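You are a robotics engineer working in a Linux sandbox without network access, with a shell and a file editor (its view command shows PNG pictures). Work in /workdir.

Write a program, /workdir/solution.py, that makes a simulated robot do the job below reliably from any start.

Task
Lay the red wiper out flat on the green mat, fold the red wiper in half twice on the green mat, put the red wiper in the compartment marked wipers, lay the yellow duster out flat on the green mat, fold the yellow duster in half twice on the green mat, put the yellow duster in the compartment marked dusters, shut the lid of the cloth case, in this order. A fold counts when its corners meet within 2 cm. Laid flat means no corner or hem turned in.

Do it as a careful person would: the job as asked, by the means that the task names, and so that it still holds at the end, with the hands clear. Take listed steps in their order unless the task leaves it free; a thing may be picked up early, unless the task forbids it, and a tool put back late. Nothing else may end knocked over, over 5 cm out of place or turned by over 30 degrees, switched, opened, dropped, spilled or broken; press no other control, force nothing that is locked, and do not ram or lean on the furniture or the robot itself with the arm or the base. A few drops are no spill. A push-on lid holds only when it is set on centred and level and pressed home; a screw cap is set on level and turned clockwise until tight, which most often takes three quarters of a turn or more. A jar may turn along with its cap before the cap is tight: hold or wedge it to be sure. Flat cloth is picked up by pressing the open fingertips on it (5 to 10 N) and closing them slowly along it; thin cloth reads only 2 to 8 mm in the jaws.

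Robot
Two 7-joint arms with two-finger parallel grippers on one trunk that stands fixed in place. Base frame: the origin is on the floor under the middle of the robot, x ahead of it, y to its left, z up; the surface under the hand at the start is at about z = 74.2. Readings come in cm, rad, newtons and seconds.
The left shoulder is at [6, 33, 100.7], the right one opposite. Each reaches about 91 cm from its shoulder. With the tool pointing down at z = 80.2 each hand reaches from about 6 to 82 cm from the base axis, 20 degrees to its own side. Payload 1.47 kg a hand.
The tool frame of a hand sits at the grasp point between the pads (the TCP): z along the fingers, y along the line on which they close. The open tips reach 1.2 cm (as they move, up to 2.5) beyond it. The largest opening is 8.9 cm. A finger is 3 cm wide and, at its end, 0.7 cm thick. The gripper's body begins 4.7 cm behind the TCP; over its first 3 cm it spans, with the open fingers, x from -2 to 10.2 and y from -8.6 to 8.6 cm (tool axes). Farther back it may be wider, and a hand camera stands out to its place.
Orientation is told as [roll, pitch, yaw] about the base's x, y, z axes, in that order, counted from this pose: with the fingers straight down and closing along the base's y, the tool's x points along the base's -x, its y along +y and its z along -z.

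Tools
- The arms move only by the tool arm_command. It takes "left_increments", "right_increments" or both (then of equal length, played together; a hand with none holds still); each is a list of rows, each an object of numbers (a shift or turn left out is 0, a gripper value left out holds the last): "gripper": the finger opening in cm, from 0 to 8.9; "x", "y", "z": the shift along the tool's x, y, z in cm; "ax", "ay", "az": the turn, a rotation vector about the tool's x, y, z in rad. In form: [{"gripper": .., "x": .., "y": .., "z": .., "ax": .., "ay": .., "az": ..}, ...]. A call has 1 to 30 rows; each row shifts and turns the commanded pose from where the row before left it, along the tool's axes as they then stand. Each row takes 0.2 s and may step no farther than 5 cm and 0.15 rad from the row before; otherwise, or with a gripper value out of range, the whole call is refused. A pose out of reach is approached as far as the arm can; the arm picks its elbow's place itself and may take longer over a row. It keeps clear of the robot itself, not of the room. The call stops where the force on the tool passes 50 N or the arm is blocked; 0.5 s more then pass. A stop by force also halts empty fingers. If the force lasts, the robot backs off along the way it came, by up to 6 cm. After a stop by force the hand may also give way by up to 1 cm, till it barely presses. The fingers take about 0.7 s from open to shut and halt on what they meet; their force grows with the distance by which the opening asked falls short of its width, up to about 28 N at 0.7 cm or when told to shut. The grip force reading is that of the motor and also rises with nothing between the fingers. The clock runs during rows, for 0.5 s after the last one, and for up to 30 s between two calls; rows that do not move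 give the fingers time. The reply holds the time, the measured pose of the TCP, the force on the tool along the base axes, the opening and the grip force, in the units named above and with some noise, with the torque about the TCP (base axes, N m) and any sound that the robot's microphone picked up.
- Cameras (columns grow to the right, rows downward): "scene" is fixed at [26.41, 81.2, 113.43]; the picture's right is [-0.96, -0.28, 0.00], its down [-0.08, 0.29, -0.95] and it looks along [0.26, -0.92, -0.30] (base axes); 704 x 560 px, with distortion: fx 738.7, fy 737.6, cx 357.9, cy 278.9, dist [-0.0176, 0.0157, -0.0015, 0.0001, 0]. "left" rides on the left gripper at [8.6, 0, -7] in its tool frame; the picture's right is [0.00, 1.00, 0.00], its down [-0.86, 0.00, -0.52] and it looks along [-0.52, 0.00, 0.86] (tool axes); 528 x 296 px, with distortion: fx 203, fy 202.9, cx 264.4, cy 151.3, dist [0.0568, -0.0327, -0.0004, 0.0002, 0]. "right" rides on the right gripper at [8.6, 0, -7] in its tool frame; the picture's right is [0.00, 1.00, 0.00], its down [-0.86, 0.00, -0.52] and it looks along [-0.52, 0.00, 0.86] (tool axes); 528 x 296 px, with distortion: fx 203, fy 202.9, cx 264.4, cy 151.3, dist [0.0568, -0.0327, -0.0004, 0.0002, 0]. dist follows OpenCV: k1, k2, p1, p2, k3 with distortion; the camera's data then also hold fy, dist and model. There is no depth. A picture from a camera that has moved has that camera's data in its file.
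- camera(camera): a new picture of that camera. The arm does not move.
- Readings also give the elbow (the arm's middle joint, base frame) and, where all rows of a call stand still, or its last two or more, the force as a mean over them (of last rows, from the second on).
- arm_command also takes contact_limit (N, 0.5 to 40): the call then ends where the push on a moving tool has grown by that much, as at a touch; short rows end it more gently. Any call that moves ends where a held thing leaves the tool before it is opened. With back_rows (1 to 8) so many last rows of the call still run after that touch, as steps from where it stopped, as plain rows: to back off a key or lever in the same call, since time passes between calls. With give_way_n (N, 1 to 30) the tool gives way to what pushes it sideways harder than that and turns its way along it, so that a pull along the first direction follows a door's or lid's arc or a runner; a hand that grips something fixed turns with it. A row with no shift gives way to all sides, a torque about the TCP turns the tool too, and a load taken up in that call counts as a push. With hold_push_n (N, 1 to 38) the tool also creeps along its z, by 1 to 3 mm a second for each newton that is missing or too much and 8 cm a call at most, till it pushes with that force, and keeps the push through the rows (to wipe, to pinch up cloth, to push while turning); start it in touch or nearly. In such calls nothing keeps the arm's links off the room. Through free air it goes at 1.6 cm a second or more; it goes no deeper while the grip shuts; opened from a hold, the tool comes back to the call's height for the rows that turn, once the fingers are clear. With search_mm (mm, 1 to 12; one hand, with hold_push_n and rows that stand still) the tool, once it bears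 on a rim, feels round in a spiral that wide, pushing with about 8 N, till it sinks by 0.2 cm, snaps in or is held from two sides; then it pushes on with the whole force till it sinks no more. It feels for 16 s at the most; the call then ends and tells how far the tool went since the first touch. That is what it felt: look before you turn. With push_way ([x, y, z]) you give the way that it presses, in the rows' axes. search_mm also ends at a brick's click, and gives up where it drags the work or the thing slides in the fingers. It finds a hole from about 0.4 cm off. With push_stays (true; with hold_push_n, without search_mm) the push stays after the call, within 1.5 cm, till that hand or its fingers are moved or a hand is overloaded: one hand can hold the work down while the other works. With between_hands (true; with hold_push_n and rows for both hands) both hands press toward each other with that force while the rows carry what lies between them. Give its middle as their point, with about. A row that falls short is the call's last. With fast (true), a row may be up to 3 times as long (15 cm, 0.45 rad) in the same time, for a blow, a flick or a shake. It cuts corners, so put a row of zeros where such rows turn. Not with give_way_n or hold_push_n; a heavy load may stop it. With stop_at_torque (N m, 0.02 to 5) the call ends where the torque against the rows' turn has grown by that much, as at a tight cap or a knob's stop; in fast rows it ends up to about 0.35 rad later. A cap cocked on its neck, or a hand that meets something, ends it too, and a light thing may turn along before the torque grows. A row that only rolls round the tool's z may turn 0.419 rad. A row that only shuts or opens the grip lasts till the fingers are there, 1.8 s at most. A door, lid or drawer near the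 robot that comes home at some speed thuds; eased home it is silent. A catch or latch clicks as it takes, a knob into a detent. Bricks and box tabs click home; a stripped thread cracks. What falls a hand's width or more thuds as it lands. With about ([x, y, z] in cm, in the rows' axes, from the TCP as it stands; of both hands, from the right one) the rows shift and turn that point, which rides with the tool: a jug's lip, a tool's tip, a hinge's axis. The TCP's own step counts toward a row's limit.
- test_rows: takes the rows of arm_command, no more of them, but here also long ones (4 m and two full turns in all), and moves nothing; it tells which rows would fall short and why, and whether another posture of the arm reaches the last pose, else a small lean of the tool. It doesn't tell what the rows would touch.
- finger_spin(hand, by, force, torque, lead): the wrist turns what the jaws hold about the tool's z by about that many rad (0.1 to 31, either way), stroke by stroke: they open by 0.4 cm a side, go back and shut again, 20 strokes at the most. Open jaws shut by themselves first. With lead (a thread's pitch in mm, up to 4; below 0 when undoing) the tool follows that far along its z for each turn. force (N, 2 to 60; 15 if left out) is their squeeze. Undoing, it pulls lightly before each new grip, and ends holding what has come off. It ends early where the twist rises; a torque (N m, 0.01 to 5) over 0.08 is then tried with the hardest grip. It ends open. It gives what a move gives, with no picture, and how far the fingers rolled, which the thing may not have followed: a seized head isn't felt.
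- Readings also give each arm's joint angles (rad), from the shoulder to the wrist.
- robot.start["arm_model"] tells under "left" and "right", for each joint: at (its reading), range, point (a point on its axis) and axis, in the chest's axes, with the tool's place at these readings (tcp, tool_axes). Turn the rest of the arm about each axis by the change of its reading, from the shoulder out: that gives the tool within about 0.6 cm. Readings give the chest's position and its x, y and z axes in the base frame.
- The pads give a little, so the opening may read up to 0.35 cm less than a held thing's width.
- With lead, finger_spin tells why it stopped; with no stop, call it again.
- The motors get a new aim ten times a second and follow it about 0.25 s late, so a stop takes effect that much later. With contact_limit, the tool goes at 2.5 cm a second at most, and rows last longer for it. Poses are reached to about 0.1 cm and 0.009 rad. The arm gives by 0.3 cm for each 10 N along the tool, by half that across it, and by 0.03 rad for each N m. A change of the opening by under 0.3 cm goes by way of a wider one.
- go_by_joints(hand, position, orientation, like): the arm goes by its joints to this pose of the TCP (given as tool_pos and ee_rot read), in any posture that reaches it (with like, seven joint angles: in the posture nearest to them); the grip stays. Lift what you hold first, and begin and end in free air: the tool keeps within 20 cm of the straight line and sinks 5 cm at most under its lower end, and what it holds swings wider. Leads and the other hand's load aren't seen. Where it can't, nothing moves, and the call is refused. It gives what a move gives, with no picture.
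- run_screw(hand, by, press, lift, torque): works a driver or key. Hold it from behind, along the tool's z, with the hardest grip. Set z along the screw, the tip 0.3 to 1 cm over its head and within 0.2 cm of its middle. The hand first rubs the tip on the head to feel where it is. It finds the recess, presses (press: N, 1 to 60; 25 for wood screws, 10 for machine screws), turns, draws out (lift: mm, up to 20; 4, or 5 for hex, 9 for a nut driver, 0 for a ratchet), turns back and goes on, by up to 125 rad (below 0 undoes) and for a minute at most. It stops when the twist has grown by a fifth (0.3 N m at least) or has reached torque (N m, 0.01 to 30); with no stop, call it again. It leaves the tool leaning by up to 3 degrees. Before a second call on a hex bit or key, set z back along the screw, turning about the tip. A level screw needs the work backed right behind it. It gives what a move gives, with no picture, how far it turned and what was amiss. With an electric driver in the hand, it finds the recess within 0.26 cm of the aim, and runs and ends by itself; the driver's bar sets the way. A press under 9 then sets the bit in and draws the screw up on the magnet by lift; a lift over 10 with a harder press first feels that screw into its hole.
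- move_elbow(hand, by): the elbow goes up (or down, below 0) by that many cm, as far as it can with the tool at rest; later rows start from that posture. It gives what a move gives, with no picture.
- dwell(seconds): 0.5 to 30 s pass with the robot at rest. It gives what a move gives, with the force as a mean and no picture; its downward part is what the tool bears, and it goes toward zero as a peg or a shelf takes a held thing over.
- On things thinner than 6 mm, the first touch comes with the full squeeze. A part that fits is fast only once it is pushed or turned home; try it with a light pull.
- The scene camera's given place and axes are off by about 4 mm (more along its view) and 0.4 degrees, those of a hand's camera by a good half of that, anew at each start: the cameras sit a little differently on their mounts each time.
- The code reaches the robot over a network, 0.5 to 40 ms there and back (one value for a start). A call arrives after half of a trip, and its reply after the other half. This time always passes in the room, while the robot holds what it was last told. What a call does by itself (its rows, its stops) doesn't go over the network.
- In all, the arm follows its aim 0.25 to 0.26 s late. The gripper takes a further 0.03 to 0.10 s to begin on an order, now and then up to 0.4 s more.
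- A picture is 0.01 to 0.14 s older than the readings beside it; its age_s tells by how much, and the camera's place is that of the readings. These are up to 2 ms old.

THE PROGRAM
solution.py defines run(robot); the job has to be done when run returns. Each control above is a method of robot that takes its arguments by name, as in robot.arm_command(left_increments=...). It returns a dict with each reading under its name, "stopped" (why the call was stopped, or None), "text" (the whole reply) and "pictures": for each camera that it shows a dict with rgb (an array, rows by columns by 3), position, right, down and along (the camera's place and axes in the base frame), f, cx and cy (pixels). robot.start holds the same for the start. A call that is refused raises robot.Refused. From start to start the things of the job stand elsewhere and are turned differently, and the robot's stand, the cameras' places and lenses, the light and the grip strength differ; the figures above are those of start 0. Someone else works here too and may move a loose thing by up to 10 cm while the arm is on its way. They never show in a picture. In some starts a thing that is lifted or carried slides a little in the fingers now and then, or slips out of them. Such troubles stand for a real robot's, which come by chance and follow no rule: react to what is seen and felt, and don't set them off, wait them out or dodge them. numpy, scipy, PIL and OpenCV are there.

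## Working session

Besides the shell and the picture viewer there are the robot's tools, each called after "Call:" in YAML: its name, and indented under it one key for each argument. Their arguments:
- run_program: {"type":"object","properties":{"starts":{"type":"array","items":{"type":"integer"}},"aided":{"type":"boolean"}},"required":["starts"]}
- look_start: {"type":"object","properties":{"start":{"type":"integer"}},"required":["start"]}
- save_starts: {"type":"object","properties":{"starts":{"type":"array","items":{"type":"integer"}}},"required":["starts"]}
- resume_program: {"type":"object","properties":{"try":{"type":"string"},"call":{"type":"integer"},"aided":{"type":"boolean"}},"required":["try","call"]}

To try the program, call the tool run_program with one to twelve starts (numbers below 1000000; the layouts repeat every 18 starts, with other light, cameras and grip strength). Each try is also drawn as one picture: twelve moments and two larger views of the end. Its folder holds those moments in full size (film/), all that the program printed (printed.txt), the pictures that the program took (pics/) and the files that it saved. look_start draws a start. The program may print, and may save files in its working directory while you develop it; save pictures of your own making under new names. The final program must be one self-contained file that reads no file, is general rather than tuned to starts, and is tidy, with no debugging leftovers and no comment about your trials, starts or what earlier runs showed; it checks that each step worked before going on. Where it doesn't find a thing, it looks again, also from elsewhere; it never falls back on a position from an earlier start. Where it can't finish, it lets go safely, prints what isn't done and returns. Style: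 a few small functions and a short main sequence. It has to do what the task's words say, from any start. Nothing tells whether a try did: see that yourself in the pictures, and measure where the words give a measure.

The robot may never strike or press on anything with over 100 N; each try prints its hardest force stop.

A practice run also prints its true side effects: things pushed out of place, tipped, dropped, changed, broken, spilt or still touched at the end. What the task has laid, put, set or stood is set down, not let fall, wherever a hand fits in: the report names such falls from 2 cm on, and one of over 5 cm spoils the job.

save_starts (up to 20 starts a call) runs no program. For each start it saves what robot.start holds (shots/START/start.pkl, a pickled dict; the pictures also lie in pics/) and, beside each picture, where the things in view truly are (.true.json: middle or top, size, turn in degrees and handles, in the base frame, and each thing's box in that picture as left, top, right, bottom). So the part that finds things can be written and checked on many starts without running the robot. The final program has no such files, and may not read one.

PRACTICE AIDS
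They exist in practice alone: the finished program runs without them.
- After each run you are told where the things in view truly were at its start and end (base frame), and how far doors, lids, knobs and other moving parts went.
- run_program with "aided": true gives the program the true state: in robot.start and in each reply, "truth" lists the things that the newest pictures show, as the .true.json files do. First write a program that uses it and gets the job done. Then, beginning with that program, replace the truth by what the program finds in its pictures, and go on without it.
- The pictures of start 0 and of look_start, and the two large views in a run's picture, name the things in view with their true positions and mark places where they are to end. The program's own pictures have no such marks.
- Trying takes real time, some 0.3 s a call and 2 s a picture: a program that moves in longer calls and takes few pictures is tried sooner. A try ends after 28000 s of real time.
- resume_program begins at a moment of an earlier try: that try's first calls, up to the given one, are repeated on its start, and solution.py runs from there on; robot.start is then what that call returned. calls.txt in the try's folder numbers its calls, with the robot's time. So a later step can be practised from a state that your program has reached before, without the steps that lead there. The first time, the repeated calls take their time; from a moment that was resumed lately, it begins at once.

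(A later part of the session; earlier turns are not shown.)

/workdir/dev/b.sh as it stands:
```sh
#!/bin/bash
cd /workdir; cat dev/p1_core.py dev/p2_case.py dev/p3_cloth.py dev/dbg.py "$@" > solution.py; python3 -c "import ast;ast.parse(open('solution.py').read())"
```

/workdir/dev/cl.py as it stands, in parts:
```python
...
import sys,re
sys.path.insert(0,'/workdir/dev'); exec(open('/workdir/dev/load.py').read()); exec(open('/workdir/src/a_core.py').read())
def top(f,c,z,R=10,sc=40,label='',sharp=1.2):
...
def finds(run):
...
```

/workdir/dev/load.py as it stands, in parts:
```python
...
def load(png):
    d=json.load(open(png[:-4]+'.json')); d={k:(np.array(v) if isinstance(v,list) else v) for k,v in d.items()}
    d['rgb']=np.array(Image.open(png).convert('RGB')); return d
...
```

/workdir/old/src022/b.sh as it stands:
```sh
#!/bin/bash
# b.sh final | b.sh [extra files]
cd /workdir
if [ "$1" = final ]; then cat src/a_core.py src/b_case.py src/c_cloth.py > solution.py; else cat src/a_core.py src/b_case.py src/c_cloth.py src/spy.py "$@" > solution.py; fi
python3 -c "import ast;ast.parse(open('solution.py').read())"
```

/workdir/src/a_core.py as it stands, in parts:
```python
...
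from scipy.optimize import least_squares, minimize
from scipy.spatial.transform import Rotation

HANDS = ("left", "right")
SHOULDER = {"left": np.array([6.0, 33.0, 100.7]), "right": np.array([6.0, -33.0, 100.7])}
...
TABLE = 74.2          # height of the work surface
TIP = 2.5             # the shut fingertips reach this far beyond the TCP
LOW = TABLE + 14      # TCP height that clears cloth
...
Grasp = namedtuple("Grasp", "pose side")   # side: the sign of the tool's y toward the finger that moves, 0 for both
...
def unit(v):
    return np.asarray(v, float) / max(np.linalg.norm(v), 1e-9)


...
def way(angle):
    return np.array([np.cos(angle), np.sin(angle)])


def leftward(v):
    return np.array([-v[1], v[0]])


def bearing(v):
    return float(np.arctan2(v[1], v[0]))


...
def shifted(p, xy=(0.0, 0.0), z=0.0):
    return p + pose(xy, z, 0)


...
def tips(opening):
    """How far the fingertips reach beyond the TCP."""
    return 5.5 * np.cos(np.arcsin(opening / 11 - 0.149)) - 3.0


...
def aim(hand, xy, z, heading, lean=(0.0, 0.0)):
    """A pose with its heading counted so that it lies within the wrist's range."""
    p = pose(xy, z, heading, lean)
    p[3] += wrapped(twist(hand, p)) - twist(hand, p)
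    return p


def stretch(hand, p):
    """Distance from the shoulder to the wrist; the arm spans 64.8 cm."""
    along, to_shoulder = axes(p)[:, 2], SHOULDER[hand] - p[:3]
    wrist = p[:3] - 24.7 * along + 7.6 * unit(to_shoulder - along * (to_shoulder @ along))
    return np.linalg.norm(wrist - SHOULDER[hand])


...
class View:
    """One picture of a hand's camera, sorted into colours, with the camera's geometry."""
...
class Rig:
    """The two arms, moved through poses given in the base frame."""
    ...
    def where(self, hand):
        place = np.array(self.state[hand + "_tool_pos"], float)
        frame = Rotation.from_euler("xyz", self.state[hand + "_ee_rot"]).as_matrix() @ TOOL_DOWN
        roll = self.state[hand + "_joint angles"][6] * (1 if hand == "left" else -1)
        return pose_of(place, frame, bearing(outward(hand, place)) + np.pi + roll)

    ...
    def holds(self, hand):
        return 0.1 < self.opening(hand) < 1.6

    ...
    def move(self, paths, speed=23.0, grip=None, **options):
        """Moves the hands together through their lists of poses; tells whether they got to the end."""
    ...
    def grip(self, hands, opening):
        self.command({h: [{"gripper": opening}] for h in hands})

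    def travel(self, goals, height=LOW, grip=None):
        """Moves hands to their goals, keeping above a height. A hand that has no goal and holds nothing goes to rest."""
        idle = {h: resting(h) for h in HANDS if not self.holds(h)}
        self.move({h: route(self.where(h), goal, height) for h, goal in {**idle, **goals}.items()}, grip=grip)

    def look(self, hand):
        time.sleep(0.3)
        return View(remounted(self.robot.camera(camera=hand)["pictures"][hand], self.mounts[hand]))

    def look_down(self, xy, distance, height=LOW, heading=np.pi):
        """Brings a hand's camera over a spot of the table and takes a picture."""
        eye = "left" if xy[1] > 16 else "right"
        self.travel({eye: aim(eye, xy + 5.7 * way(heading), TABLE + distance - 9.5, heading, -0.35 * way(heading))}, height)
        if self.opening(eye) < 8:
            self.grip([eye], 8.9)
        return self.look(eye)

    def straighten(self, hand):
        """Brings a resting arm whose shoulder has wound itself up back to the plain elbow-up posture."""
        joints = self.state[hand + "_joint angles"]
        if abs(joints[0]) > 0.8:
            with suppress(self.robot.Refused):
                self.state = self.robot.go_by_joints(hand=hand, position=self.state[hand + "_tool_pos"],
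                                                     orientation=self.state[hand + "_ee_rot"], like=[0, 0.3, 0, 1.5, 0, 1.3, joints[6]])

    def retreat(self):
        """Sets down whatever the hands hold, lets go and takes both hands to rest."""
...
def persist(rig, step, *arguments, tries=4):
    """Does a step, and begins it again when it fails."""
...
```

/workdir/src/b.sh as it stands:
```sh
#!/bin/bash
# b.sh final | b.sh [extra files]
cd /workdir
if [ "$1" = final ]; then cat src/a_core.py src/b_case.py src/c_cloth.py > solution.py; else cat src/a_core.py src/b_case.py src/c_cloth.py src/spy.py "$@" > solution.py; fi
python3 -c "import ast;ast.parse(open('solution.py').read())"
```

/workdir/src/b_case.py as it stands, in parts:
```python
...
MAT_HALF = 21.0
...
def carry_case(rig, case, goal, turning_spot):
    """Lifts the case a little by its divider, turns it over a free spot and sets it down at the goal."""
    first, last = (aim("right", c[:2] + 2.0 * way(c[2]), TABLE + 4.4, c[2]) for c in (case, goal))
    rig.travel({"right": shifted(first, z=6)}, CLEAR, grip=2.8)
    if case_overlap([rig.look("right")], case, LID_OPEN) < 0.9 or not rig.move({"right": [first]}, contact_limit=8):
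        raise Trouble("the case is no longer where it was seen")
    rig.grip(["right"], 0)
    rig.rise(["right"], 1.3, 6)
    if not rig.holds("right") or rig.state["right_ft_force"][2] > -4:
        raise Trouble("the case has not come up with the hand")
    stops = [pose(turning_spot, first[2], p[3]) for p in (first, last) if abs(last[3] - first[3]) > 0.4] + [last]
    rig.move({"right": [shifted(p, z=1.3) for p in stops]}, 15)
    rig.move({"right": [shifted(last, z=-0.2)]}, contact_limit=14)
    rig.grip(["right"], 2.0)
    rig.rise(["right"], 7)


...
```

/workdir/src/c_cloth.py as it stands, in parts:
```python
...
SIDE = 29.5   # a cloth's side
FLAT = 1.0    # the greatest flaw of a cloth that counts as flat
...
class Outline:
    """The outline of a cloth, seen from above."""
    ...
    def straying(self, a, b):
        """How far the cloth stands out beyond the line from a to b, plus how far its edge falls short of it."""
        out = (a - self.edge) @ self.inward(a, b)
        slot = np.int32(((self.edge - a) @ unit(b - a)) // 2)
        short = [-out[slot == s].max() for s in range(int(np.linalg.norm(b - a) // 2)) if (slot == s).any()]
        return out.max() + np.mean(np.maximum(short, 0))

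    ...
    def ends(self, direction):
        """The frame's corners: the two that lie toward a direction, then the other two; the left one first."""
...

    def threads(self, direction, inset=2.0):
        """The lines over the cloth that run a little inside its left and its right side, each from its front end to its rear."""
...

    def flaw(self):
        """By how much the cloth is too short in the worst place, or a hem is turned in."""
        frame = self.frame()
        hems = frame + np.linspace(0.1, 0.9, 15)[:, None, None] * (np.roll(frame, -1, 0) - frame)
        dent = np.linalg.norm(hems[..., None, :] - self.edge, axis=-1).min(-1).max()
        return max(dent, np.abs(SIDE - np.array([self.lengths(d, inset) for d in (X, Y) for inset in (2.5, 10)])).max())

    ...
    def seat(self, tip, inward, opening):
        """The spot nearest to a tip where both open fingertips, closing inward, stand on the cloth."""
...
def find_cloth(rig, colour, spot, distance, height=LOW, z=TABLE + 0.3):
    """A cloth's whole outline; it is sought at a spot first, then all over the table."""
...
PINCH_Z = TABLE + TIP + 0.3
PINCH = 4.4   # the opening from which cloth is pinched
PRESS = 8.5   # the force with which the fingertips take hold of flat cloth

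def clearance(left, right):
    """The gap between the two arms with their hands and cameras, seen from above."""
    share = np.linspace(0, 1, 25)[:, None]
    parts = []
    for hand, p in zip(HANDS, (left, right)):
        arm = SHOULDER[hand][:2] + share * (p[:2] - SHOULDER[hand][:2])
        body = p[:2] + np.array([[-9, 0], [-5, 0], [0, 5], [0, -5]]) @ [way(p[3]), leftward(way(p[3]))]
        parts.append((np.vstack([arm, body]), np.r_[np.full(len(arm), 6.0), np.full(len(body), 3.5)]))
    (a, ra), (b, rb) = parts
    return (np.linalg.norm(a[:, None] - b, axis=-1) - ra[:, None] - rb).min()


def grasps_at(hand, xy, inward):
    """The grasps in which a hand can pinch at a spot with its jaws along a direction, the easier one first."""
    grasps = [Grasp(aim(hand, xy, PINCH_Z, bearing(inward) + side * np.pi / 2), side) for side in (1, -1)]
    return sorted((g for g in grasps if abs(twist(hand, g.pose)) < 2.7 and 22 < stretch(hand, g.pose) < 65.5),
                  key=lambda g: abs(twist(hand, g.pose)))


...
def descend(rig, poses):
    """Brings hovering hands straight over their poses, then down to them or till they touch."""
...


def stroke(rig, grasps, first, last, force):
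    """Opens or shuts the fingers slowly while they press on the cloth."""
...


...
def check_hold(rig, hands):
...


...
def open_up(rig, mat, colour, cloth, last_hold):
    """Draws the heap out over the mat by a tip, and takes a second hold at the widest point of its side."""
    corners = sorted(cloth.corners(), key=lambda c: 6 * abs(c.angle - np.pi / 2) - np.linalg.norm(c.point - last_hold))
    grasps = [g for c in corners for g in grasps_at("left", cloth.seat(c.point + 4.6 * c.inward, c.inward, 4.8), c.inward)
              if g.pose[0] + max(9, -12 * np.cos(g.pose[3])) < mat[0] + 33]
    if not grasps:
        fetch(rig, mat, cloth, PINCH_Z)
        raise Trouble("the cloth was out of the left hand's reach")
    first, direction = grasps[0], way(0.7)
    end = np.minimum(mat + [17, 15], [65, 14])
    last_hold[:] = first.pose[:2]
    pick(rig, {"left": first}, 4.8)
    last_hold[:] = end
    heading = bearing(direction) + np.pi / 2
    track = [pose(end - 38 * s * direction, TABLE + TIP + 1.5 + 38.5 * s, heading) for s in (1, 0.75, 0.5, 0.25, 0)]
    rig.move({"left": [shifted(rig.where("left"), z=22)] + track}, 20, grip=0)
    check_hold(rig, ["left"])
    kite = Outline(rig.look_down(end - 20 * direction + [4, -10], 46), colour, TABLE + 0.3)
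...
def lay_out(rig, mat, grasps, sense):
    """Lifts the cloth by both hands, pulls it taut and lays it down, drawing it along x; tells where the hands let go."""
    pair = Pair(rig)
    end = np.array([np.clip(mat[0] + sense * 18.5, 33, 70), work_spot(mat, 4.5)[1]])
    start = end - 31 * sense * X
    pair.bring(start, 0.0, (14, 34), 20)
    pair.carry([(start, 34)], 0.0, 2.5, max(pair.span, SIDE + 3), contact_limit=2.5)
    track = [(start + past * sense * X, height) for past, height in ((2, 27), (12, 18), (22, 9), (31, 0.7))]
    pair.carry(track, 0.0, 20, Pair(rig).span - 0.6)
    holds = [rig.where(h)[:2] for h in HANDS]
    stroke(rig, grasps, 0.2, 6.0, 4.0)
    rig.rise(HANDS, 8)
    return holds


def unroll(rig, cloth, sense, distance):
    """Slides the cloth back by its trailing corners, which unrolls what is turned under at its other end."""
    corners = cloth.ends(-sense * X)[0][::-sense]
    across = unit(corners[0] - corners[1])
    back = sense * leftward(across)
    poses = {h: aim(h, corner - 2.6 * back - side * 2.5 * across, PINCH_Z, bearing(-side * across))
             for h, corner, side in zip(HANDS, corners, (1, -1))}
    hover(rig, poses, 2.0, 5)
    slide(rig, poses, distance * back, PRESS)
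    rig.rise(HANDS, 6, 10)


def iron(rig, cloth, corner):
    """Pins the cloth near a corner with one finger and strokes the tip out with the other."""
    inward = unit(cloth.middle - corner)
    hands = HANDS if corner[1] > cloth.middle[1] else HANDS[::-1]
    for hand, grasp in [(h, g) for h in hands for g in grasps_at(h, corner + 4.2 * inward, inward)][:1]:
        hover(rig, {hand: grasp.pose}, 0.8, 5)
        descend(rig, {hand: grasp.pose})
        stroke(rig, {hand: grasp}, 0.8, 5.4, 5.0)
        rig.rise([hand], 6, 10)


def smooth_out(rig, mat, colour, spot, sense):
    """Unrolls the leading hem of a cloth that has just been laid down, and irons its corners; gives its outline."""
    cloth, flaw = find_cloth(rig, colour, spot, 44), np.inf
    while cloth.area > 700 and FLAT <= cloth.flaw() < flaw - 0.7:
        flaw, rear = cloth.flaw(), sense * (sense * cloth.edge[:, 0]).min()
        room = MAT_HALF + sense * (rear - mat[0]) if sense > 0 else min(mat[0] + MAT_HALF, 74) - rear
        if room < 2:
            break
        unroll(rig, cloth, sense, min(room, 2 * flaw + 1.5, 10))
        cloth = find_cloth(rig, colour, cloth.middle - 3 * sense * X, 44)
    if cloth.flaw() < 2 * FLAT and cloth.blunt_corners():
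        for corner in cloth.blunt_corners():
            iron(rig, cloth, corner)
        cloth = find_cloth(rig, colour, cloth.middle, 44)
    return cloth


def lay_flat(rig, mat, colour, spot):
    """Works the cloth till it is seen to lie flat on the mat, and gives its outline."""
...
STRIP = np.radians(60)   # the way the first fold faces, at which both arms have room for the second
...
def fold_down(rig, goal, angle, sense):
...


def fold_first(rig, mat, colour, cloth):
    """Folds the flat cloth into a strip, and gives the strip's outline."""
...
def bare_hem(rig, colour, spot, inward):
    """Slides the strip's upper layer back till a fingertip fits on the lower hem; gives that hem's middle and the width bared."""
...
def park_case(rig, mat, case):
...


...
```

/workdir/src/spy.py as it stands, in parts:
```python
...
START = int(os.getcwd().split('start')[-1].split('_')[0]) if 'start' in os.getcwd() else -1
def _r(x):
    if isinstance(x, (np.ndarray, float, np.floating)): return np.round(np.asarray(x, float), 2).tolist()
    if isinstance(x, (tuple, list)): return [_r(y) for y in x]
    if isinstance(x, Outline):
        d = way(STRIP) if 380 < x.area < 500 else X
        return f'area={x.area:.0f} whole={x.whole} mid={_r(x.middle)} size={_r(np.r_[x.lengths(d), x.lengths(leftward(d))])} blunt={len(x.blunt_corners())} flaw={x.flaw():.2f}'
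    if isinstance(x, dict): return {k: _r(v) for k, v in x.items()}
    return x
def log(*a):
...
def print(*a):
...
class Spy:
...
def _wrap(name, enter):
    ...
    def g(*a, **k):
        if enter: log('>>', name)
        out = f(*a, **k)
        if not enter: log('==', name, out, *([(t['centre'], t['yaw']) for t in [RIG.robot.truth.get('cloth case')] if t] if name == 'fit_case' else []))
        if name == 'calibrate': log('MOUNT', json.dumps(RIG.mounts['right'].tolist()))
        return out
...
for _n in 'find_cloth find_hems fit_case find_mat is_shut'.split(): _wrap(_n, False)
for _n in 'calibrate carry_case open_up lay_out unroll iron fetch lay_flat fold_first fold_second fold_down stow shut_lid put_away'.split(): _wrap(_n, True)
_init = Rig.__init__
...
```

```bash
cd /workdir; cp -r src src_024; python3 - <<'E'
import re
def sub(f, a, b):
    s=open(f).read(); assert s.count(a)==1,(f,a,s.count(a)); open(f,'w').write(s.replace(a,b))
A,B,C='src/a_core.py','src/b_case.py','src/c_cloth.py'
sub(A,"from scipy.spatial.transform","from scipy.spatial.distance import cdist\nfrom scipy.spatial.transform")
sub(A,'''        eye = "left" if xy[1] > 16 else "right"
''','''        eye = "left" if xy[1] > 16 else "right"
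        for hand in HANDS:
            if abs(self.state[hand + "_joint angles"][0]) > 1.1 and not self.holds(hand):
                self.travel({})
                self.straighten(hand)
''')
sub(B,'rig.rise(["right"], 1.3, 6)','rig.rise(["right"], 2.0, 5)')
sub(B,'''[shifted(p, z=1.3) for p in stops]}, 15)
    rig.move({"right": [shifted(last, z=-0.2)]}''','''[shifted(p, z=2.0) for p in stops]}, 12)
    rig.move({"right": [shifted(last, z=-0.6)]}''')
sub(C,'''    def flaw(self):
        """By how much the cloth is too short in the worst place, or a hem is turned in."""''','''    def shortages(self, direction):
        """By how much the cloth is too short along a direction, on ten threads from its left side to its right."""
        lengths = np.array([self.lengths(direction, inset) for inset in np.linspace(2.2, 13.3, 5)])
        return SIDE - np.r_[lengths[:, 0], lengths[::-1, 1]]

    def flaw(self):
        """By how much the cloth is too short in the worst place, or a hem is turned in."""''')
sub(C,'''        return max(dent, np.abs(SIDE - np.array([self.lengths(d, inset) for d in (X, Y) for inset in (2.5, 10)])).max())''',
'''        return max(dent - 0.6, self.shortages(X).max(), self.shortages(Y).max())''')
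s=open(C).read()
a=s.index('def clearance'); b=s.index('def grasps_at')
s=s[:a]+'''def clearance(left, right):
    """The gap between the two arms, or between the two hands with their cameras, seen from above."""
    arms = [np.linspace(SHOULDER[hand][:2], p[:2], 25) for hand, p in zip(HANDS, (left, right))]
    hands = [p[:2] + np.array([[-9, 0], [-5, 0], [2.5, 0], [0, 5], [0, -5]]) @ [way(p[3]), leftward(way(p[3]))] for p in (left, right)]
    return min(cdist(*arms).min() - 12, cdist(*hands).min() - 7)


'''+s[b:]
a=s.index('def unroll'); b=s.index('def iron')
s=s[:a]+'''def drag(rig, cloth, direction, distance):
    """Presses on the cloth just inside one side and slides it that way, which draws out pleats and unrolls the opposite hem."""
    left, right = cloth.ends(direction)[0]
    along, opening = unit(left - right), 6.5
    if direction[0]:
        offsets = {"left": 9.3 * direction[0], "right": -9.3 * direction[0]}
    else:
        worst = np.average(np.linspace(12.5, -12.5, 10), weights=np.maximum(cloth.shortages(direction), 0.3) ** 2)
        offsets, opening = {"left" if direction[1] > 0 else "right": np.clip(worst, -7, 7)}, 8.4
    spots = {h: cloth.seat((left + right) / 2 + offset * along - leftward(along), -np.copysign(1, offset) * along, opening)
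             for h, offset in offsets.items()}
    poses = {h: shifted(g.pose, z=tips(opening) - TIP) for h, spot in spots.items() for g in grasps_at(h, spot, along)[:1]}
    if len(poses) == len(spots):
        hover(rig, poses, opening, 5)
        slide(rig, poses, -distance * leftward(along), PRESS)
        rig.rise(poses, 6, 10, grip=opening + 0.5)


def drag_wanted(cloth, mat, direction):
    """How far to drag the cloth in a direction to make it whole and bring it on the mat, as far as there is room."""
    bounds = np.clip(mat + [[-23, -29], [23, 22]], [26, -99], [74, 99])
    room = (bounds @ direction).max() - (cloth.edge @ direction).max()
    short, off_mat = cloth.shortages(direction).max(), ((mat - cloth.edge) @ direction).max() - MAT_HALF
    return min(room, 10, max((2 * short + 1.5) * (short >= FLAT), (off_mat + 2.5) * (off_mat > 0)))


'''+s[b:]
a=s.index('def smooth_out'); b=s.index('    if cloth.flaw() < 2 * FLAT')
s=s[:a]+'''def smooth_out(rig, mat, colour, spot, sense):
    """Drags a cloth that has just been laid down by each side that needs it, and irons its corners; gives its outline."""
    cloth = find_cloth(rig, colour, spot, 44)
    sound = min(Y, -Y, key=lambda side: cloth.straying(*cloth.ends(side)[0]))
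    for turn, direction in enumerate([-sense * X, sound, sense * X, -sound] * 2):
        if cloth.area < 690 or cloth.flaw() > np.interp(turn, [0, 4], [8, 2.5]):
            break
        distance = drag_wanted(cloth, mat, direction)
        if distance > 2:
            drag(rig, cloth, direction, distance)
            cloth = find_cloth(rig, colour, cloth.middle + distance * direction, 44)
'''+s[b:]
open(C,'w').write(s)
sub(C,"end = np.minimum(mat + [17, 15], [65, 14])","end = np.array([64.5, np.clip(mat[1] + 15, 9, 14)])")
sub(C,"sense * 18.5, 33, 70)","sense * 18.5, 31, 70)")
sub('src/spy.py',"lay_out unroll iron","lay_out drag iron")
sub('src/spy.py',"        if enter: log('>>', name)","        if enter: log('>>', name + (f\"{'+-'[int(a[2].sum() < 0)]}{'xy'[int(a[2][1] != 0)]}{a[3]:.0f}\" if name == 'drag' else ''))")
sub('src/spy.py',"""size={_r(np.r_[x.lengths(d), x.lengths(leftward(d))])} blunt""","""short={x.shortages(X).max():.1f}/{x.shortages(Y).max():.1f} size={_r(np.r_[x.lengths(d), x.lengths(leftward(d))])} blunt""")
E
cat > dev/x3.py <<'E'

VARIANTS = [('B', 4.4, 'land', 2.4), ('C', 6.0, 'land', 2.4), ('D', 6.0, 'land', 3.6), ('E', 4.4, 'low', 2.2), ('F', 6.0, 'low', 2.2)]
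def fold_second(rig, mat, colour, strip, sense, variant):
    name, gather, mode, landing = variant
    log('>>', 'fold_second' + name)
    hem, fold = strip.threads(leftward(way(STRIP))).mean(1)
    inward = unit(fold - hem)
    hem, bared = bare_hem(rig, colour, hem - 2.0 * inward, inward)
    def on_hem(depth, z):
        return aim("right", hem + depth * inward, PINCH_Z + z, bearing(inward))
    dz = tips(gather) - tips(PINCH)
    poses = {"left": aim("left", fold + 1.4 * inward, PINCH_Z + 0.1 + dz, bearing(-inward)), "right": on_hem(bared - 1.9, 0.1 + dz)}
    hover(rig, poses, gather)
    descend(rig, poses)
    stroke(rig, {h: Grasp(p, 0) for h, p in poses.items()}, gather, 0, PRESS)
    check_hold(rig, HANDS)
    rig.move({"right": [on_hem(bared - 1.9, 0.3)]}, 5)
    rig.grip(["right"], landing)
    if mode == 'land':
        rig.move({"right": [on_hem(bared - 1.9, 4.2), on_hem(bared + 0.2, 4.2)]}, 6)
    else:
        rig.move({"right": [on_hem(bared - 1.9, 0.7), on_hem(bared + 0.2, 0.7)]}, 5)
    log('SNAP a'); rig.look('right')
    slide(rig, {"right": on_hem(bared + 0.2, 0.2)}, -(bared + 0.2) * inward, 5.0)
    log('SNAP b'); rig.look('right')
    stroke(rig, {"right": Grasp(None, 0)}, landing, 0, 5.0)
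    rig.grip(HANDS, 0)
    log('SNAP c'); rig.look('right')
    rig.move({h: [shifted(rig.where(h), z=TABLE + 5.2 - rig.where(h)[2])] for h in HANDS}, 5, grip=0)
    log('SNAP d'); rig.look('right')
    check_hold(rig, HANDS)
    spot = np.clip([47.5, 10.0], mat - 11.5, mat + 11.5)
    fold_down(rig, spot, 0.0, sense)
    return find_cloth(rig, colour, spot, 26, LOW, TABLE + 0.6)

class Late(Exception): pass
_lay_out = lay_out
def lay_out(rig, *a):
    if time.time() - rig.robot.t0 > 5400: raise Late()
    return _lay_out(rig, *a)
def experiment(robot):
    rig = Rig(robot)
    rig.retreat()
    mat, home = persist(rig, survey)
    case = home.copy()
    colour, sense = (("red", 1), ("yellow", -1))[START % 2]
    park_case(rig, mat, case)
    persist(rig, calibrate, mat)
    spot, k = mat + [0.0, 38.0], START
    with suppress(Late):
        while time.time() - rig.robot.t0 < 5200:
            try:
                cloth = lay_flat(rig, mat, colour, spot)
                spot = mat
                strip = fold_first(rig, mat, colour, cloth)
                k += 1
                fold_second(rig, mat, colour, strip, sense, VARIANTS[k % 5])
            except Trouble as e:
                log('FAILED', e); rig.retreat()
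    rig.retreat()
E
src/b.sh dev/x3.py; cat > dev/t12.py <<'E'
# offline: exercise the new smoothing geometry on the pictures of run 024
import sys,glob
exec(open('/workdir/dev/cl.py').read().split("if __name__")[0]); exec(open('/workdir/src/b_case.py').read()); exec(open('/workdir/src/c_cloth.py').read())
class R:
    def rise(s,*a,**k): pass
def hover(rig,poses,*a): rig.p=poses
def slide(*a): pass
for d in sorted(glob.glob('/workdir/runs/024_*'))[:12:2]:
    run=d.split('/')[-1]; mat=np.array(eval(re.findall(r'find_mat (\[.*\])',open(d+'/log.txt').read())[-1]))
    for step,n,pic,c,flaw in finds(run):
        v=View(load(pic))
        col,o=min(((col,Outline(v,col,TABLE+.3)) for col in ('red','yellow')),key=lambda o: np.linalg.norm(o[1].middle-c) if o[1].found else 1e9)
        if o.area<690: continue
        out=[]
        for dd in (X,-X,Y,-Y):
            r=R(); r.p={}; drag(r,o,dd,3); out.append(f"{drag_wanted(o,mat,dd):.0f}:"+'|'.join(f"{p[0]-c[0]:.0f},{p[1]-c[1]:.0f},{p[3]:.1f}" for p in r.p.values()))
        print(run[9:],n,f'old {flaw} new {o.flaw():.1f} sound',min(Y, -Y, key=lambda side: o.straying(*o.ends(side)[0]))[1],*out)
E
python3 dev/t12.py | awk 'NR%2==0'
```

```text
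1 82 old 1.17 new 1.3 sound -1.0 0:12,11,3.3|15,-8,3.3 0:-14,8,3.2|-13,-10,3.2 -1:-3,13,1.6 5:-1,-13,4.8
1 104 old 3.45 new 3.9 sound -1.0 2:12,10,3.2|12,-9,3.2 9:-12,9,3.2|-12,-9,3.2 2:-0,14,1.5 4:0,-13,4.7
1 120 old 3.31 new 3.4 sound 1.0 8:13,10,3.1|12,-9,3.1 2:-11,10,3.1|-12,-9,3.1 3:-5,14,1.6 4:-6,-13,4.7
1 142 old 1.41 new 1.7 sound -1.0 5:12,11,3.2|14,-8,3.2 5:-13,9,3.2|-13,-9,3.2 -0:-3,14,1.6 4:-1,-13,4.8
1 168 old 4.58 new 4.6 sound -1.0 2:12,9,3.2|12,-9,3.2 10:-11,11,3.1|-13,-7,3.1 0:-2,15,1.5 0:-3,-13,4.7
1 204 old 0.64 new 1.0 sound 1.0 4:13,10,3.2|14,-8,3.2 4:-13,9,3.2|-13,-10,3.2 0:-1,14,1.6 0:1,-13,4.8
12 93 old 4.38 new 4.7 sound -1.0 0:13,10,3.2|13,-8,3.2 0:-14,6,3.1|-14,-8,3.1 5:-4,11,1.7 10:-3,-12,4.7
12 120 old 3.96 new 4.4 sound -1.0 6:12,10,3.2|13,-8,3.2 6:-13,6,3.2|-13,-10,3.2 4:-5,12,1.8 10:-5,-13,4.8
12 145 old 3.40 new 3.7 sound -1.0 5:13,8,3.1|12,-9,3.1 5:-12,8,3.0|-15,-9,3.0 4:-6,12,1.6 9:-8,-12,4.6
12 169 old 1.71 new 2.0 sound -1.0 4:11,11,3.3|15,-7,3.3 4:-14,6,3.3|-12,-11,3.3 0:-9,11,1.8 5:-5,-14,4.9
12 191 old 3.07 new 3.8 sound -1.0 2:12,9,3.1|11,-9,3.1 9:-12,8,3.1|-13,-9,3.1 5:-6,12,1.6 6:-8,-13,4.7
12 216 old 2.65 new 3.3 sound 1.0 8:12,9,3.1|12,-9,3.1 5:-12,9,3.1|-12,-9,3.1 0:-0,14,1.6 0:-0,-14,4.7
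12 232 old 2.05 new 2.5 sound 1.0 3:12,9,3.2|12,-9,3.2 7:-13,8,3.1|-13,-9,3.1 0:4,13,1.6 0:4,-14,4.7
12 257 old 1.91 new 2.0 sound 1.0 6:12,10,3.2|14,-8,3.2 6:-13,8,3.2|-12,-11,3.2 0:-3,13,1.7 0:-2,-14,4.8
12 279 old 1.65 new 1.9 sound -1.0 5:13,9,3.1|12,-9,3.1 5:-13,9,3.2|-13,-10,3.2 0:2,13,1.6 0:1,-14,4.7
16 71 old 3.71 new 4.1 sound 1.0 10:13,8,3.1|12,-10,3.1 1:-12,10,3.1|-12,-8,3.1 0:5,13,1.5 0:4,-14,4.7
3 175 old 3.47 new 3.3 sound -1.0 8:13,9,3.1|12,-9,3.1 2: 0:0,14,1.6 0:1,-14,4.7
3 191 old 0.51 new 0.0 sound 1.0 0:14,9,3.1|14,-9,3.1 0:-14,9,3.1|-14,-9,3.1 0:0,14,1.6 0:-0,-14,4.7
3 213 old 1.67 new 1.2 sound -1.0 4:13,9,3.2|13,-9,3.2 4:-13,9,3.1|-13,-9,3.1 0:0,14,1.6 0:0,-14,4.7
3 260 old 4.38 new 4.2 sound 1.0 9:11,10,3.2|13,-8,3.2 5:-12,9,3.1|-12,-10,3.1 0:0,14,1.6 3:-0,-14,4.8
5 72 old 2.66 new 2.7 sound -1.0 7:13,10,3.1|13,-9,3.1 3:-12,9,3.2|-12,-10,3.2 0:3,14,1.6 0:3,-14,4.8
8 74 old 2.61 new 2.6 sound 1.0 7:13,8,3.0|11,-10,3.0 2:-11,10,3.0|-13,-8,3.0 0:-4,14,1.5 0:-8,-13,4.6
8 90 old 0.70 new 0.7 sound -1.0 0:15,8,3.0|12,-11,3.0 0:-12,10,3.0|-14,-8,3.0 0:3,13,1.5 0:-0,-14,4.6
```

```bash
cd /workdir; python3 - <<'E'
C='src/c_cloth.py'
s=open(C).read()
a=s.index('    spots = {h: cloth.seat((left + right)'); b=s.index('def drag_wanted')
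s=s[:a]+'''    poses, inward = {}, leftward(along)
    for hand, offset in offsets.items():
        spot = (left + right) / 2 + offset * along - 2 * inward
        depth = max((cloth.seat(spot + finger * along, inward, 0) - spot) @ inward for finger in (opening / 2, -opening / 2))
        for grasp in grasps_at(hand, spot + (depth + 0.3) * inward, along)[:1]:
            poses[hand] = shifted(grasp.pose, z=tips(opening) - TIP)
    if len(poses) == len(offsets):
        hover(rig, poses, opening, 5)
        slide(rig, poses, -distance * inward, PRESS)
        rig.rise(poses, 6, 10, grip=opening + 0.5)


'''+s[b:]
s=s.replace("and 22 < stretch(hand, g.pose) < 65.5)","and 20.5 < stretch(hand, g.pose) < 65.5)")
open(C,'w').write(s)
E
python3 dev/t12.py | awk 'NR%4==0'; src/b.sh dev/x3.py; python3 - <<'E'
import pickle,glob
f=glob.glob('/workdir/shots/*/start.pkl')[0]
d=pickle.load(open(f,'rb')); print([j['range'] for j in d['arm_model']['left']['joints']] if isinstance(d['arm_model']['left'],dict) and 'joints' in d['arm_model']['left'] else d['arm_model']['left'])
E
```

```text
1 104 old 3.45 new 3.9 sound -1.0 2:12,10,3.2|12,-9,3.2 9:-11,10,3.2|-12,-9,3.2 2:-0,14,1.5 4:0,-13,4.7
1 142 old 1.41 new 1.7 sound -1.0 5:12,11,3.2|13,-8,3.2 5:-13,9,3.2|-12,-10,3.2 -0:-3,14,1.6 4:-1,-13,4.8
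1 204 old 0.64 new 1.0 sound 1.0 4:13,10,3.2|14,-8,3.2 4:-13,9,3.2|-13,-10,3.2 0:-1,14,1.6 0:1,-13,4.8
12 120 old 3.96 new 4.4 sound -1.0 6:12,11,3.2|13,-8,3.2 6:-13,8,3.2|-13,-11,3.2 4:-6,11,1.8 10:-5,-12,4.8
12 169 old 1.71 new 2.0 sound -1.0 4:11,11,3.3|15,-7,3.3 4:-15,7,3.3|-12,-11,3.3 0:-9,11,1.8 5:-5,-14,4.9
12 216 old 2.65 new 3.3 sound 1.0 8:12,9,3.1|12,-9,3.1 5:-12,9,3.1|-12,-9,3.1 0:-0,13,1.6 0:-0,-13,4.7
12 257 old 1.91 new 2.0 sound 1.0 6:12,10,3.2|13,-8,3.2 6:-13,8,3.2|-13,-11,3.2 0:-3,13,1.7 0:-2,-14,4.8
16 71 old 3.71 new 4.1 sound 1.0 10:12,9,3.1|11,-10,3.1 1:-12,10,3.1|-12,-9,3.1 0:5,13,1.5 0:4,-13,4.7
3 191 old 0.51 new 0.0 sound 1.0 0:14,9,3.1|13,-9,3.1 0:-13,9,3.1|-14,-9,3.1 0:0,14,1.6 0:-0,-14,4.7
3 260 old 4.38 new 4.2 sound 1.0 9:11,10,3.2|13,-8,3.2 5:-11,9,3.1|-12,-10,3.1 0:0,14,1.6 3:0,-13,4.8
8 74 old 2.61 new 2.6 sound 1.0 7:13,8,3.0|11,-10,3.0 2:-11,10,3.0|-13,-9,3.0 0:-4,13,1.5 0:-8,-13,4.6
{'at': [1.59104, -0.49585, -1.17722, 2.10539, -0.47822, 1.27444, -2.52951], 'range': [[-3.05433, 3.05433], [-2.02458, 2.05949], [-3.05433, 3.05433], [-0.05236, 3.15905], [-3.05433, 3.05433], [-1.65806, 3.10669], [-3.05433, 3.05433]], 'point': [[6.0, 33.0, 0.0], [6.0, 33.0, 0.0], [6.28, 46.94, 25.77], [11.09, 45.07, 26.73], [41.62, 28.05, 23.35], [41.62, 28.05, 23.35], [47.86, 23.69, 13.65]], 'axis': [[0.0, 0.0, -1.0], [0.9998, -0.0202, 0.0], [-0.0096, -0.4757, -0.8796], [0.3998, 0.8044, -0.4394], [-0.7838, 0.5486, 0.2911], [0.5737, 0.8191, 0.001], [-0.0014, -0.0002, 1.0]], 'slides': [False, False, False, False, False, False, False], 'tcp': [47.88, 23.69, -1.33], 'tool_axes': [[-1.0, -0.001, -0.0014], [-0.001, 1.0, 0.0002], [0.0014, 0.0002, -1.0]]}
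```

Call:
run_program:
  starts: [0,1,2,5,7,9,10,11,12,14,15,16]
  aided: true

```text
start 0: the program ran to its end; ended at 1730 s after 760 calls; force stops 0; side effects: none; picture: runs/025_start0/film.png
truly, at the start (base frame, cm): red wiper middle [48.5, 18.7, 75.9]; green mat top [58.7, -14.0, 74.2], turned -90.0 degrees; compartment marked wipers top [71.9, -22.1, 74.6], turned 113.0 degrees; yellow duster middle [67.9, 23.5, 76.0]; compartment marked dusters top [54.5, -29.7, 74.6], turned 113.0 degrees; cloth case lid middle [57.8, -13.5, 88.9], turned to 110.0 degrees (shut 0.0, open 110.0); cloth case middle [63.2, -25.9, 76.4], turned 113.0 degrees
truly, at the end (base frame, cm): red wiper middle [55.2, 1.4, 75.6]; green mat top [58.7, -14.0, 74.2], turned -90.0 degrees; compartment marked wipers top [47.3, -60.6, 74.4], turned -90.0 degrees; yellow duster middle [67.9, 23.5, 76.0]; compartment marked dusters top [66.3, -60.5, 74.4], turned -90.0 degrees; cloth case lid middle [56.9, -74.1, 88.7], turned to 110.0 degrees (shut 0.0, open 110.0); cloth case middle [56.8, -60.6, 76.2], turned -90.0 degrees
truly, parts that move: cloth case lid turns from 0 (shut) to 110 (open) degrees: 110 at the start, 110 to 110 on the way, 110 at the end

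start 1: the program ran to its end; ended at 1852 s after 835 calls; force stops 0; side effects: none; picture: runs/025_start1/film.png
truly, at the start (base frame, cm): red wiper middle [43.1, 23.7, 76.0]; green mat top [53.8, -9.0, 74.2], turned -90.0 degrees; compartment marked wipers top [41.0, -49.5, 74.5], turned -8.0 degrees; yellow duster middle [67.2, 27.4, 75.8]; compartment marked dusters top [43.6, -30.7, 74.6], turned -8.0 degrees; cloth case lid middle [55.7, -42.0, 88.8], turned to 110.0 degrees (shut 0.0, open 110.0); cloth case middle [42.3, -40.1, 76.4], turned -8.0 degrees
truly, at the end (base frame, cm): red wiper middle [43.1, 23.7, 76.0]; green mat top [53.8, -9.0, 74.2], turned -90.0 degrees; compartment marked wipers top [42.3, -55.8, 74.4], turned -90.0 degrees; yellow duster middle [47.2, 3.8, 75.3]; compartment marked dusters top [61.3, -55.7, 74.4], turned -90.0 degrees; cloth case lid middle [51.8, -69.3, 88.7], turned to 110.0 degrees (shut 0.0, open 110.0); cloth case middle [51.8, -55.7, 76.2], turned -90.0 degrees
truly, parts that move: cloth case lid turns from 0 (shut) to 110 (open) degrees: 110 at the start, 110 to 110 on the way, 110 at the end
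  return _methods._mean(a, axis=axis, dtype=dtype,
  ret = ret.dtype.type(ret / rcount)

start 2: the program ran to its end; ended at 1714 s after 736 calls; force stops 1, the hardest at 57 N; side effects: none; picture: runs/025_start2/film.png
truly, at the start (base frame, cm): red wiper middle [30.3, 44.1, 76.2]; green mat top [43.8, 11.0, 74.2], turned -90.0 degrees; compartment marked wipers top [43.7, -28.5, 74.4], turned -106.0 degrees; yellow duster middle [58.2, 44.0, 76.0]; compartment marked dusters top [61.9, -33.7, 74.4], turned -106.0 degrees; cloth case middle [52.8, -31.1, 76.2], turned -106.0 degrees
truly, at the end (base frame, cm): red wiper middle [45.9, 12.2, 75.6]; green mat top [43.8, 11.0, 74.2], turned -90.0 degrees; compartment marked wipers top [33.3, -36.6, 74.4], turned -90.0 degrees; yellow duster middle [58.2, 44.0, 76.0]; compartment marked dusters top [52.3, -36.5, 74.4], turned -90.0 degrees; cloth case lid middle [42.9, -50.1, 88.7], turned to 110.0 degrees (shut 0.0, open 110.0); cloth case middle [42.8, -36.5, 76.2], turned -90.0 degrees
truly, parts that move: cloth case lid turns from 0 (shut) to 110 (open) degrees: 110 at the start, 110 to 110 on the way, 110 at the end
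  return _methods._mean(a, axis=axis, dtype=dtype,
  ret = ret.dtype.type(ret / rcount)

start 5: the program ran to its end; ended at 2764 s after 1198 calls; force stops 60, the hardest at 60 N; side effects: none; picture: runs/025_start5/film.png
truly, at the start (base frame, cm): red wiper middle [47.2, 27.3, 76.3]; green mat top [58.8, -14.0, 74.2], turned -90.0 degrees; compartment marked wipers top [69.3, -29.0, 74.6], turned 20.0 degrees; yellow duster middle [69.1, 23.6, 75.7]; compartment marked dusters top [62.7, -11.2, 74.6], turned 20.0 degrees; cloth case middle [66.0, -20.1, 76.4], turned 20.0 degrees; cloth case lid middle [78.7, -15.4, 88.9], turned to 110.0 degrees (shut 0.0, open 110.0)
truly, at the end (base frame, cm): red wiper middle [47.2, 27.3, 76.3]; green mat top [58.8, -14.0, 74.2], turned -90.0 degrees; compartment marked wipers top [47.0, -60.7, 74.4], turned -90.0 degrees; yellow duster middle [55.0, -9.6, 74.6]; compartment marked dusters top [66.0, -60.7, 74.4], turned -90.0 degrees; cloth case lid middle [56.5, -74.2, 88.7], turned to 110.0 degrees (shut 0.0, open 110.0); cloth case middle [56.5, -60.7, 76.2], turned -90.0 degrees
truly, parts that move: cloth case lid turns from 0 (shut) to 110 (open) degrees: 110 at the start, 110 to 110 on the way, 110 at the end

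start 7: the program ran to its end; ended at 1925 s after 851 calls; force stops 0; side effects: none; picture: runs/025_start7/film.png
truly, at the start (base frame, cm): red wiper middle [39.5, 33.1, 75.9]; green mat top [48.8, -4.0, 74.2], turned -90.0 degrees; compartment marked wipers top [62.7, -32.1, 74.6], turned 154.0 degrees; yellow duster middle [61.4, 27.5, 76.0]; compartment marked dusters top [54.3, -49.2, 74.5], turned 154.0 degrees; cloth case lid middle [46.3, -34.8, 88.8], turned to 110.0 degrees (shut 0.0, open 110.0); cloth case middle [58.5, -40.7, 76.4], turned 154.0 degrees
truly, at the end (base frame, cm): red wiper middle [39.5, 33.1, 75.9]; green mat top [48.8, -4.0, 74.2], turned -90.0 degrees; compartment marked wipers top [37.5, -51.3, 74.4], turned -90.0 degrees; yellow duster middle [47.1, 8.0, 75.2]; compartment marked dusters top [56.5, -51.3, 74.4], turned -90.0 degrees; cloth case lid middle [47.0, -64.9, 88.7], turned to 110.0 degrees (shut 0.0, open 110.0); cloth case middle [47.0, -51.3, 76.2], turned -90.0 degrees
truly, parts that move: cloth case lid turns from 0 (shut) to 110 (open) degrees: 110 at the start, 110 to 110 on the way, 110 at the end

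start 9: the program ran to its end; ended at 2821 s after 2343 calls; force stops 0; side effects: none; picture: runs/025_start9/film.png
truly, at the start (base frame, cm): red wiper middle [45.4, 18.0, 75.9]; green mat top [58.8, -14.0, 74.2], turned -90.0 degrees; compartment marked wipers top [72.1, -13.6, 74.6], turned -167.0 degrees; yellow duster middle [67.2, 21.4, 75.8]; compartment marked dusters top [76.5, -32.0, 74.6], turned -167.0 degrees; cloth case lid middle [61.1, -25.9, 88.9], turned to 110.0 degrees (shut 0.0, open 110.0); cloth case middle [74.3, -22.8, 76.4], turned -167.0 degrees
truly, at the end (base frame, cm): red wiper middle [45.4, 18.0, 75.9]; green mat top [58.8, -14.0, 74.2], turned -90.0 degrees; compartment marked wipers top [47.0, -61.6, 74.4], turned -90.0 degrees; yellow duster middle [68.7, -9.3, 75.4]; compartment marked dusters top [66.0, -61.5, 74.4], turned -90.0 degrees; cloth case lid middle [56.5, -75.1, 88.7], turned to 110.0 degrees (shut 0.0, open 110.0); cloth case middle [56.5, -61.6, 76.2], turned -90.0 degrees
truly, parts that move: cloth case lid turns from 0 (shut) to 110 (open) degrees: 110 at the start, 110 to 110 on the way, 110 at the end

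start 10: the program ran to its end; ended at 1690 s after 753 calls; force stops 0; side effects: none; picture: runs/025_start10/film.png
truly, at the start (base frame, cm): red wiper middle [41.6, 31.8, 75.6]; green mat top [53.7, -4.0, 74.2], turned -90.0 degrees; compartment marked wipers top [54.9, -18.3, 74.6], turned 29.0 degrees; yellow duster middle [63.4, 32.0, 75.8]; compartment marked dusters top [45.7, -1.7, 74.6], turned 29.0 degrees; cloth case lid middle [62.2, -3.5, 88.9], turned to 110.0 degrees (shut 0.0, open 110.0); cloth case middle [50.3, -10.0, 76.4], turned 29.0 degrees
truly, at the end (base frame, cm): red wiper middle [47.4, 7.8, 75.0]; green mat top [53.7, -4.0, 74.2], turned -90.0 degrees; compartment marked wipers top [42.4, -50.6, 74.4], turned -90.0 degrees; yellow duster middle [63.4, 32.0, 75.8]; compartment marked dusters top [61.4, -50.4, 74.4], turned -90.0 degrees; cloth case lid middle [52.0, -64.0, 88.7], turned to 110.0 degrees (shut 0.0, open 110.0); cloth case middle [51.9, -50.5, 76.2], turned -90.0 degrees
truly, parts that move: cloth case lid turns from 0 (shut) to 110 (open) degrees: 110 at the start, 110 to 110 on the way, 110 at the end
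  return _methods._mean(a, axis=axis, dtype=dtype,
  ret = ret.dtype.type(ret / rcount)

start 11: the program ran to its end; ended at 1742 s after 756 calls; force stops 3, the hardest at 56 N; side effects: none; picture: runs/025_start11/film.png
truly, at the start (base frame, cm): red wiper middle [35.8, 28.7, 76.1]; green mat top [48.8, -4.0, 74.2], turned -90.0 degrees; compartment marked wipers top [67.3, -46.3, 74.4], turned 86.0 degrees; yellow duster middle [61.2, 28.0, 75.9]; compartment marked dusters top [48.3, -45.0, 74.4], turned 86.0 degrees; cloth case lid middle [58.8, -32.2, 88.7], turned to 110.0 degrees (shut 0.0, open 110.0); cloth case middle [57.8, -45.7, 76.2], turned 86.0 degrees
truly, at the end (base frame, cm): red wiper middle [35.8, 28.7, 76.1]; green mat top [48.8, -4.0, 74.2], turned -90.0 degrees; compartment marked wipers top [37.1, -50.3, 74.4], turned -90.0 degrees; yellow duster middle [38.8, -2.2, 74.7]; compartment marked dusters top [56.1, -50.4, 74.4], turned -90.0 degrees; cloth case lid middle [46.5, -63.9, 88.7], turned to 110.0 degrees (shut 0.0, open 110.0); cloth case middle [46.6, -50.3, 76.2], turned -90.0 degrees
truly, parts that move: cloth case lid turns from 0 (shut) to 110 (open) degrees: 110 at the start, 110 to 110 on the way, 110 at the end
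  return _methods._mean(a, axis=axis, dtype=dtype,
  ret = ret.dtype.type(ret / rcount)

start 12: the program ran to its end; ended at 1697 s after 743 calls; force stops 0; side effects: none; picture: runs/025_start12/film.png
truly, at the start (base frame, cm): red wiper middle [35.9, 27.3, 76.0]; green mat top [48.8, -4.0, 74.2], turned -90.0 degrees; compartment marked wipers top [63.5, -21.3, 74.6], turned 172.0 degrees; yellow duster middle [61.7, 36.9, 75.8]; cloth case lid middle [48.8, -29.0, 88.8], turned to 110.0 degrees (shut 0.0, open 110.0); cloth case middle [62.2, -30.7, 76.4], turned 172.0 degrees
truly, at the end (base frame, cm): red wiper middle [47.8, 8.7, 75.3]; green mat top [48.8, -4.0, 74.2], turned -90.0 degrees; compartment marked wipers top [37.1, -50.6, 74.4], turned -90.0 degrees; yellow duster middle [61.7, 36.9, 75.8]; compartment marked dusters top [56.1, -50.5, 74.4], turned -90.0 degrees; cloth case lid middle [46.6, -64.0, 88.7], turned to 110.0 degrees (shut 0.0, open 110.0); cloth case middle [46.6, -50.5, 76.2], turned -90.0 degrees
truly, parts that move: cloth case lid turns from 0 (shut) to 110 (open) degrees: 110 at the start, 110 to 110 on the way, 110 at the end

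start 14: the program ran to its end; ended at 2289 s after 1030 calls; force stops 10, the hardest at 64 N; side effects: none; picture: runs/025_start14/film.png
truly, at the start (base frame, cm): red wiper middle [40.0, 35.6, 76.2]; green mat top [53.7, 1.0, 74.2], turned -90.0 degrees; compartment marked wipers top [73.5, -45.7, 74.4], turned 72.0 degrees; yellow duster middle [67.6, 38.7, 75.8]; compartment marked dusters top [55.4, -39.9, 74.4], turned 72.0 degrees; cloth case lid middle [68.5, -29.9, 88.7], turned to 110.0 degrees (shut 0.0, open 110.0)
truly, at the end (base frame, cm): red wiper middle [50.7, -5.1, 74.6]; green mat top [53.7, 1.0, 74.2], turned -90.0 degrees; compartment marked wipers top [42.3, -45.7, 74.4], turned -90.0 degrees; yellow duster middle [67.6, 38.7, 75.8]; compartment marked dusters top [61.3, -45.6, 74.4], turned -90.0 degrees; cloth case lid middle [51.8, -59.2, 88.7], turned to 110.0 degrees (shut 0.0, open 110.0); cloth case middle [51.8, -45.7, 76.2], turned -90.0 degrees
truly, parts that move: cloth case lid turns from 0 (shut) to 110 (open) degrees: 110 at the start, 110 to 110 on the way, 110 at the end
  return _methods._mean(a, axis=axis, dtype=dtype,
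  ret = ret.dtype.type(ret / rcount)

start 15: the program ran to its end; ended at 1881 s after 836 calls; force stops 0; side effects: none; picture: runs/025_start15/film.png
truly, at the start (base frame, cm): red wiper middle [35.9, 26.4, 76.0]; compartment marked wipers top [56.3, -14.2, 74.6], turned 174.0 degrees; yellow duster middle [56.9, 20.0, 75.8]; compartment marked dusters top [54.3, -33.1, 74.6], turned 174.0 degrees; cloth case lid middle [41.9, -22.2, 88.9], turned to 110.0 degrees (shut 0.0, open 110.0); cloth case middle [55.3, -23.7, 76.4], turned 174.0 degrees
truly, at the end (base frame, cm): red wiper middle [35.9, 26.4, 76.0]; green mat top [48.8, -14.0, 74.2], turned -90.0 degrees; compartment marked wipers top [37.6, -61.0, 74.4], turned -90.0 degrees; yellow duster middle [47.7, -2.1, 75.0]; compartment marked dusters top [56.6, -61.0, 74.4], turned -90.0 degrees; cloth case lid middle [47.0, -74.5, 88.7], turned to 110.0 degrees (shut 0.0, open 110.0); cloth case middle [47.1, -61.0, 76.2], turned -90.0 degrees
truly, parts that move: cloth case lid turns from 0 (shut) to 110 (open) degrees: 110 at the start, 110 to 110 on the way, 110 at the end
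  return _methods._mean(a, axis=axis, dtype=dtype,
  ret = ret.dtype.type(ret / rcount)

start 16: the program ran to its end; ended at 1868 s after 831 calls; force stops 0; side effects: none; picture: runs/025_start16/film.png
truly, at the start (base frame, cm): red wiper middle [47.6, 23.5, 76.1]; green mat top [58.8, -14.0, 74.2], turned -90.0 degrees; compartment marked wipers top [50.8, -24.0, 74.6], turned -70.0 degrees; yellow duster middle [70.6, 24.9, 75.9]; compartment marked dusters top [68.7, -17.6, 74.6], turned -70.0 degrees; cloth case lid middle [64.2, -33.5, 88.9], turned to 110.0 degrees (shut 0.0, open 110.0); cloth case middle [59.7, -20.8, 76.4], turned -70.0 degrees
truly, at the end (base frame, cm): red wiper middle [48.2, -2.0, 75.2]; green mat top [58.8, -14.0, 74.2], turned -90.0 degrees; compartment marked wipers top [47.3, -60.9, 74.4], turned -90.0 degrees; yellow duster middle [70.6, 24.9, 75.9]; compartment marked dusters top [66.3, -61.0, 74.4], turned -90.0 degrees; cloth case lid middle [56.8, -74.5, 88.7], turned to 110.0 degrees (shut 0.0, open 110.0); cloth case middle [56.8, -61.0, 76.2], turned -90.0 degrees
truly, parts that move: cloth case lid turns from 0 (shut) to 110 (open) degrees: 110 at the start, 110 to 110 on the way, 110 at the end
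  return _methods._mean(a, axis=axis, dtype=dtype,
  ret = ret.dtype.type(ret / rcount)
```

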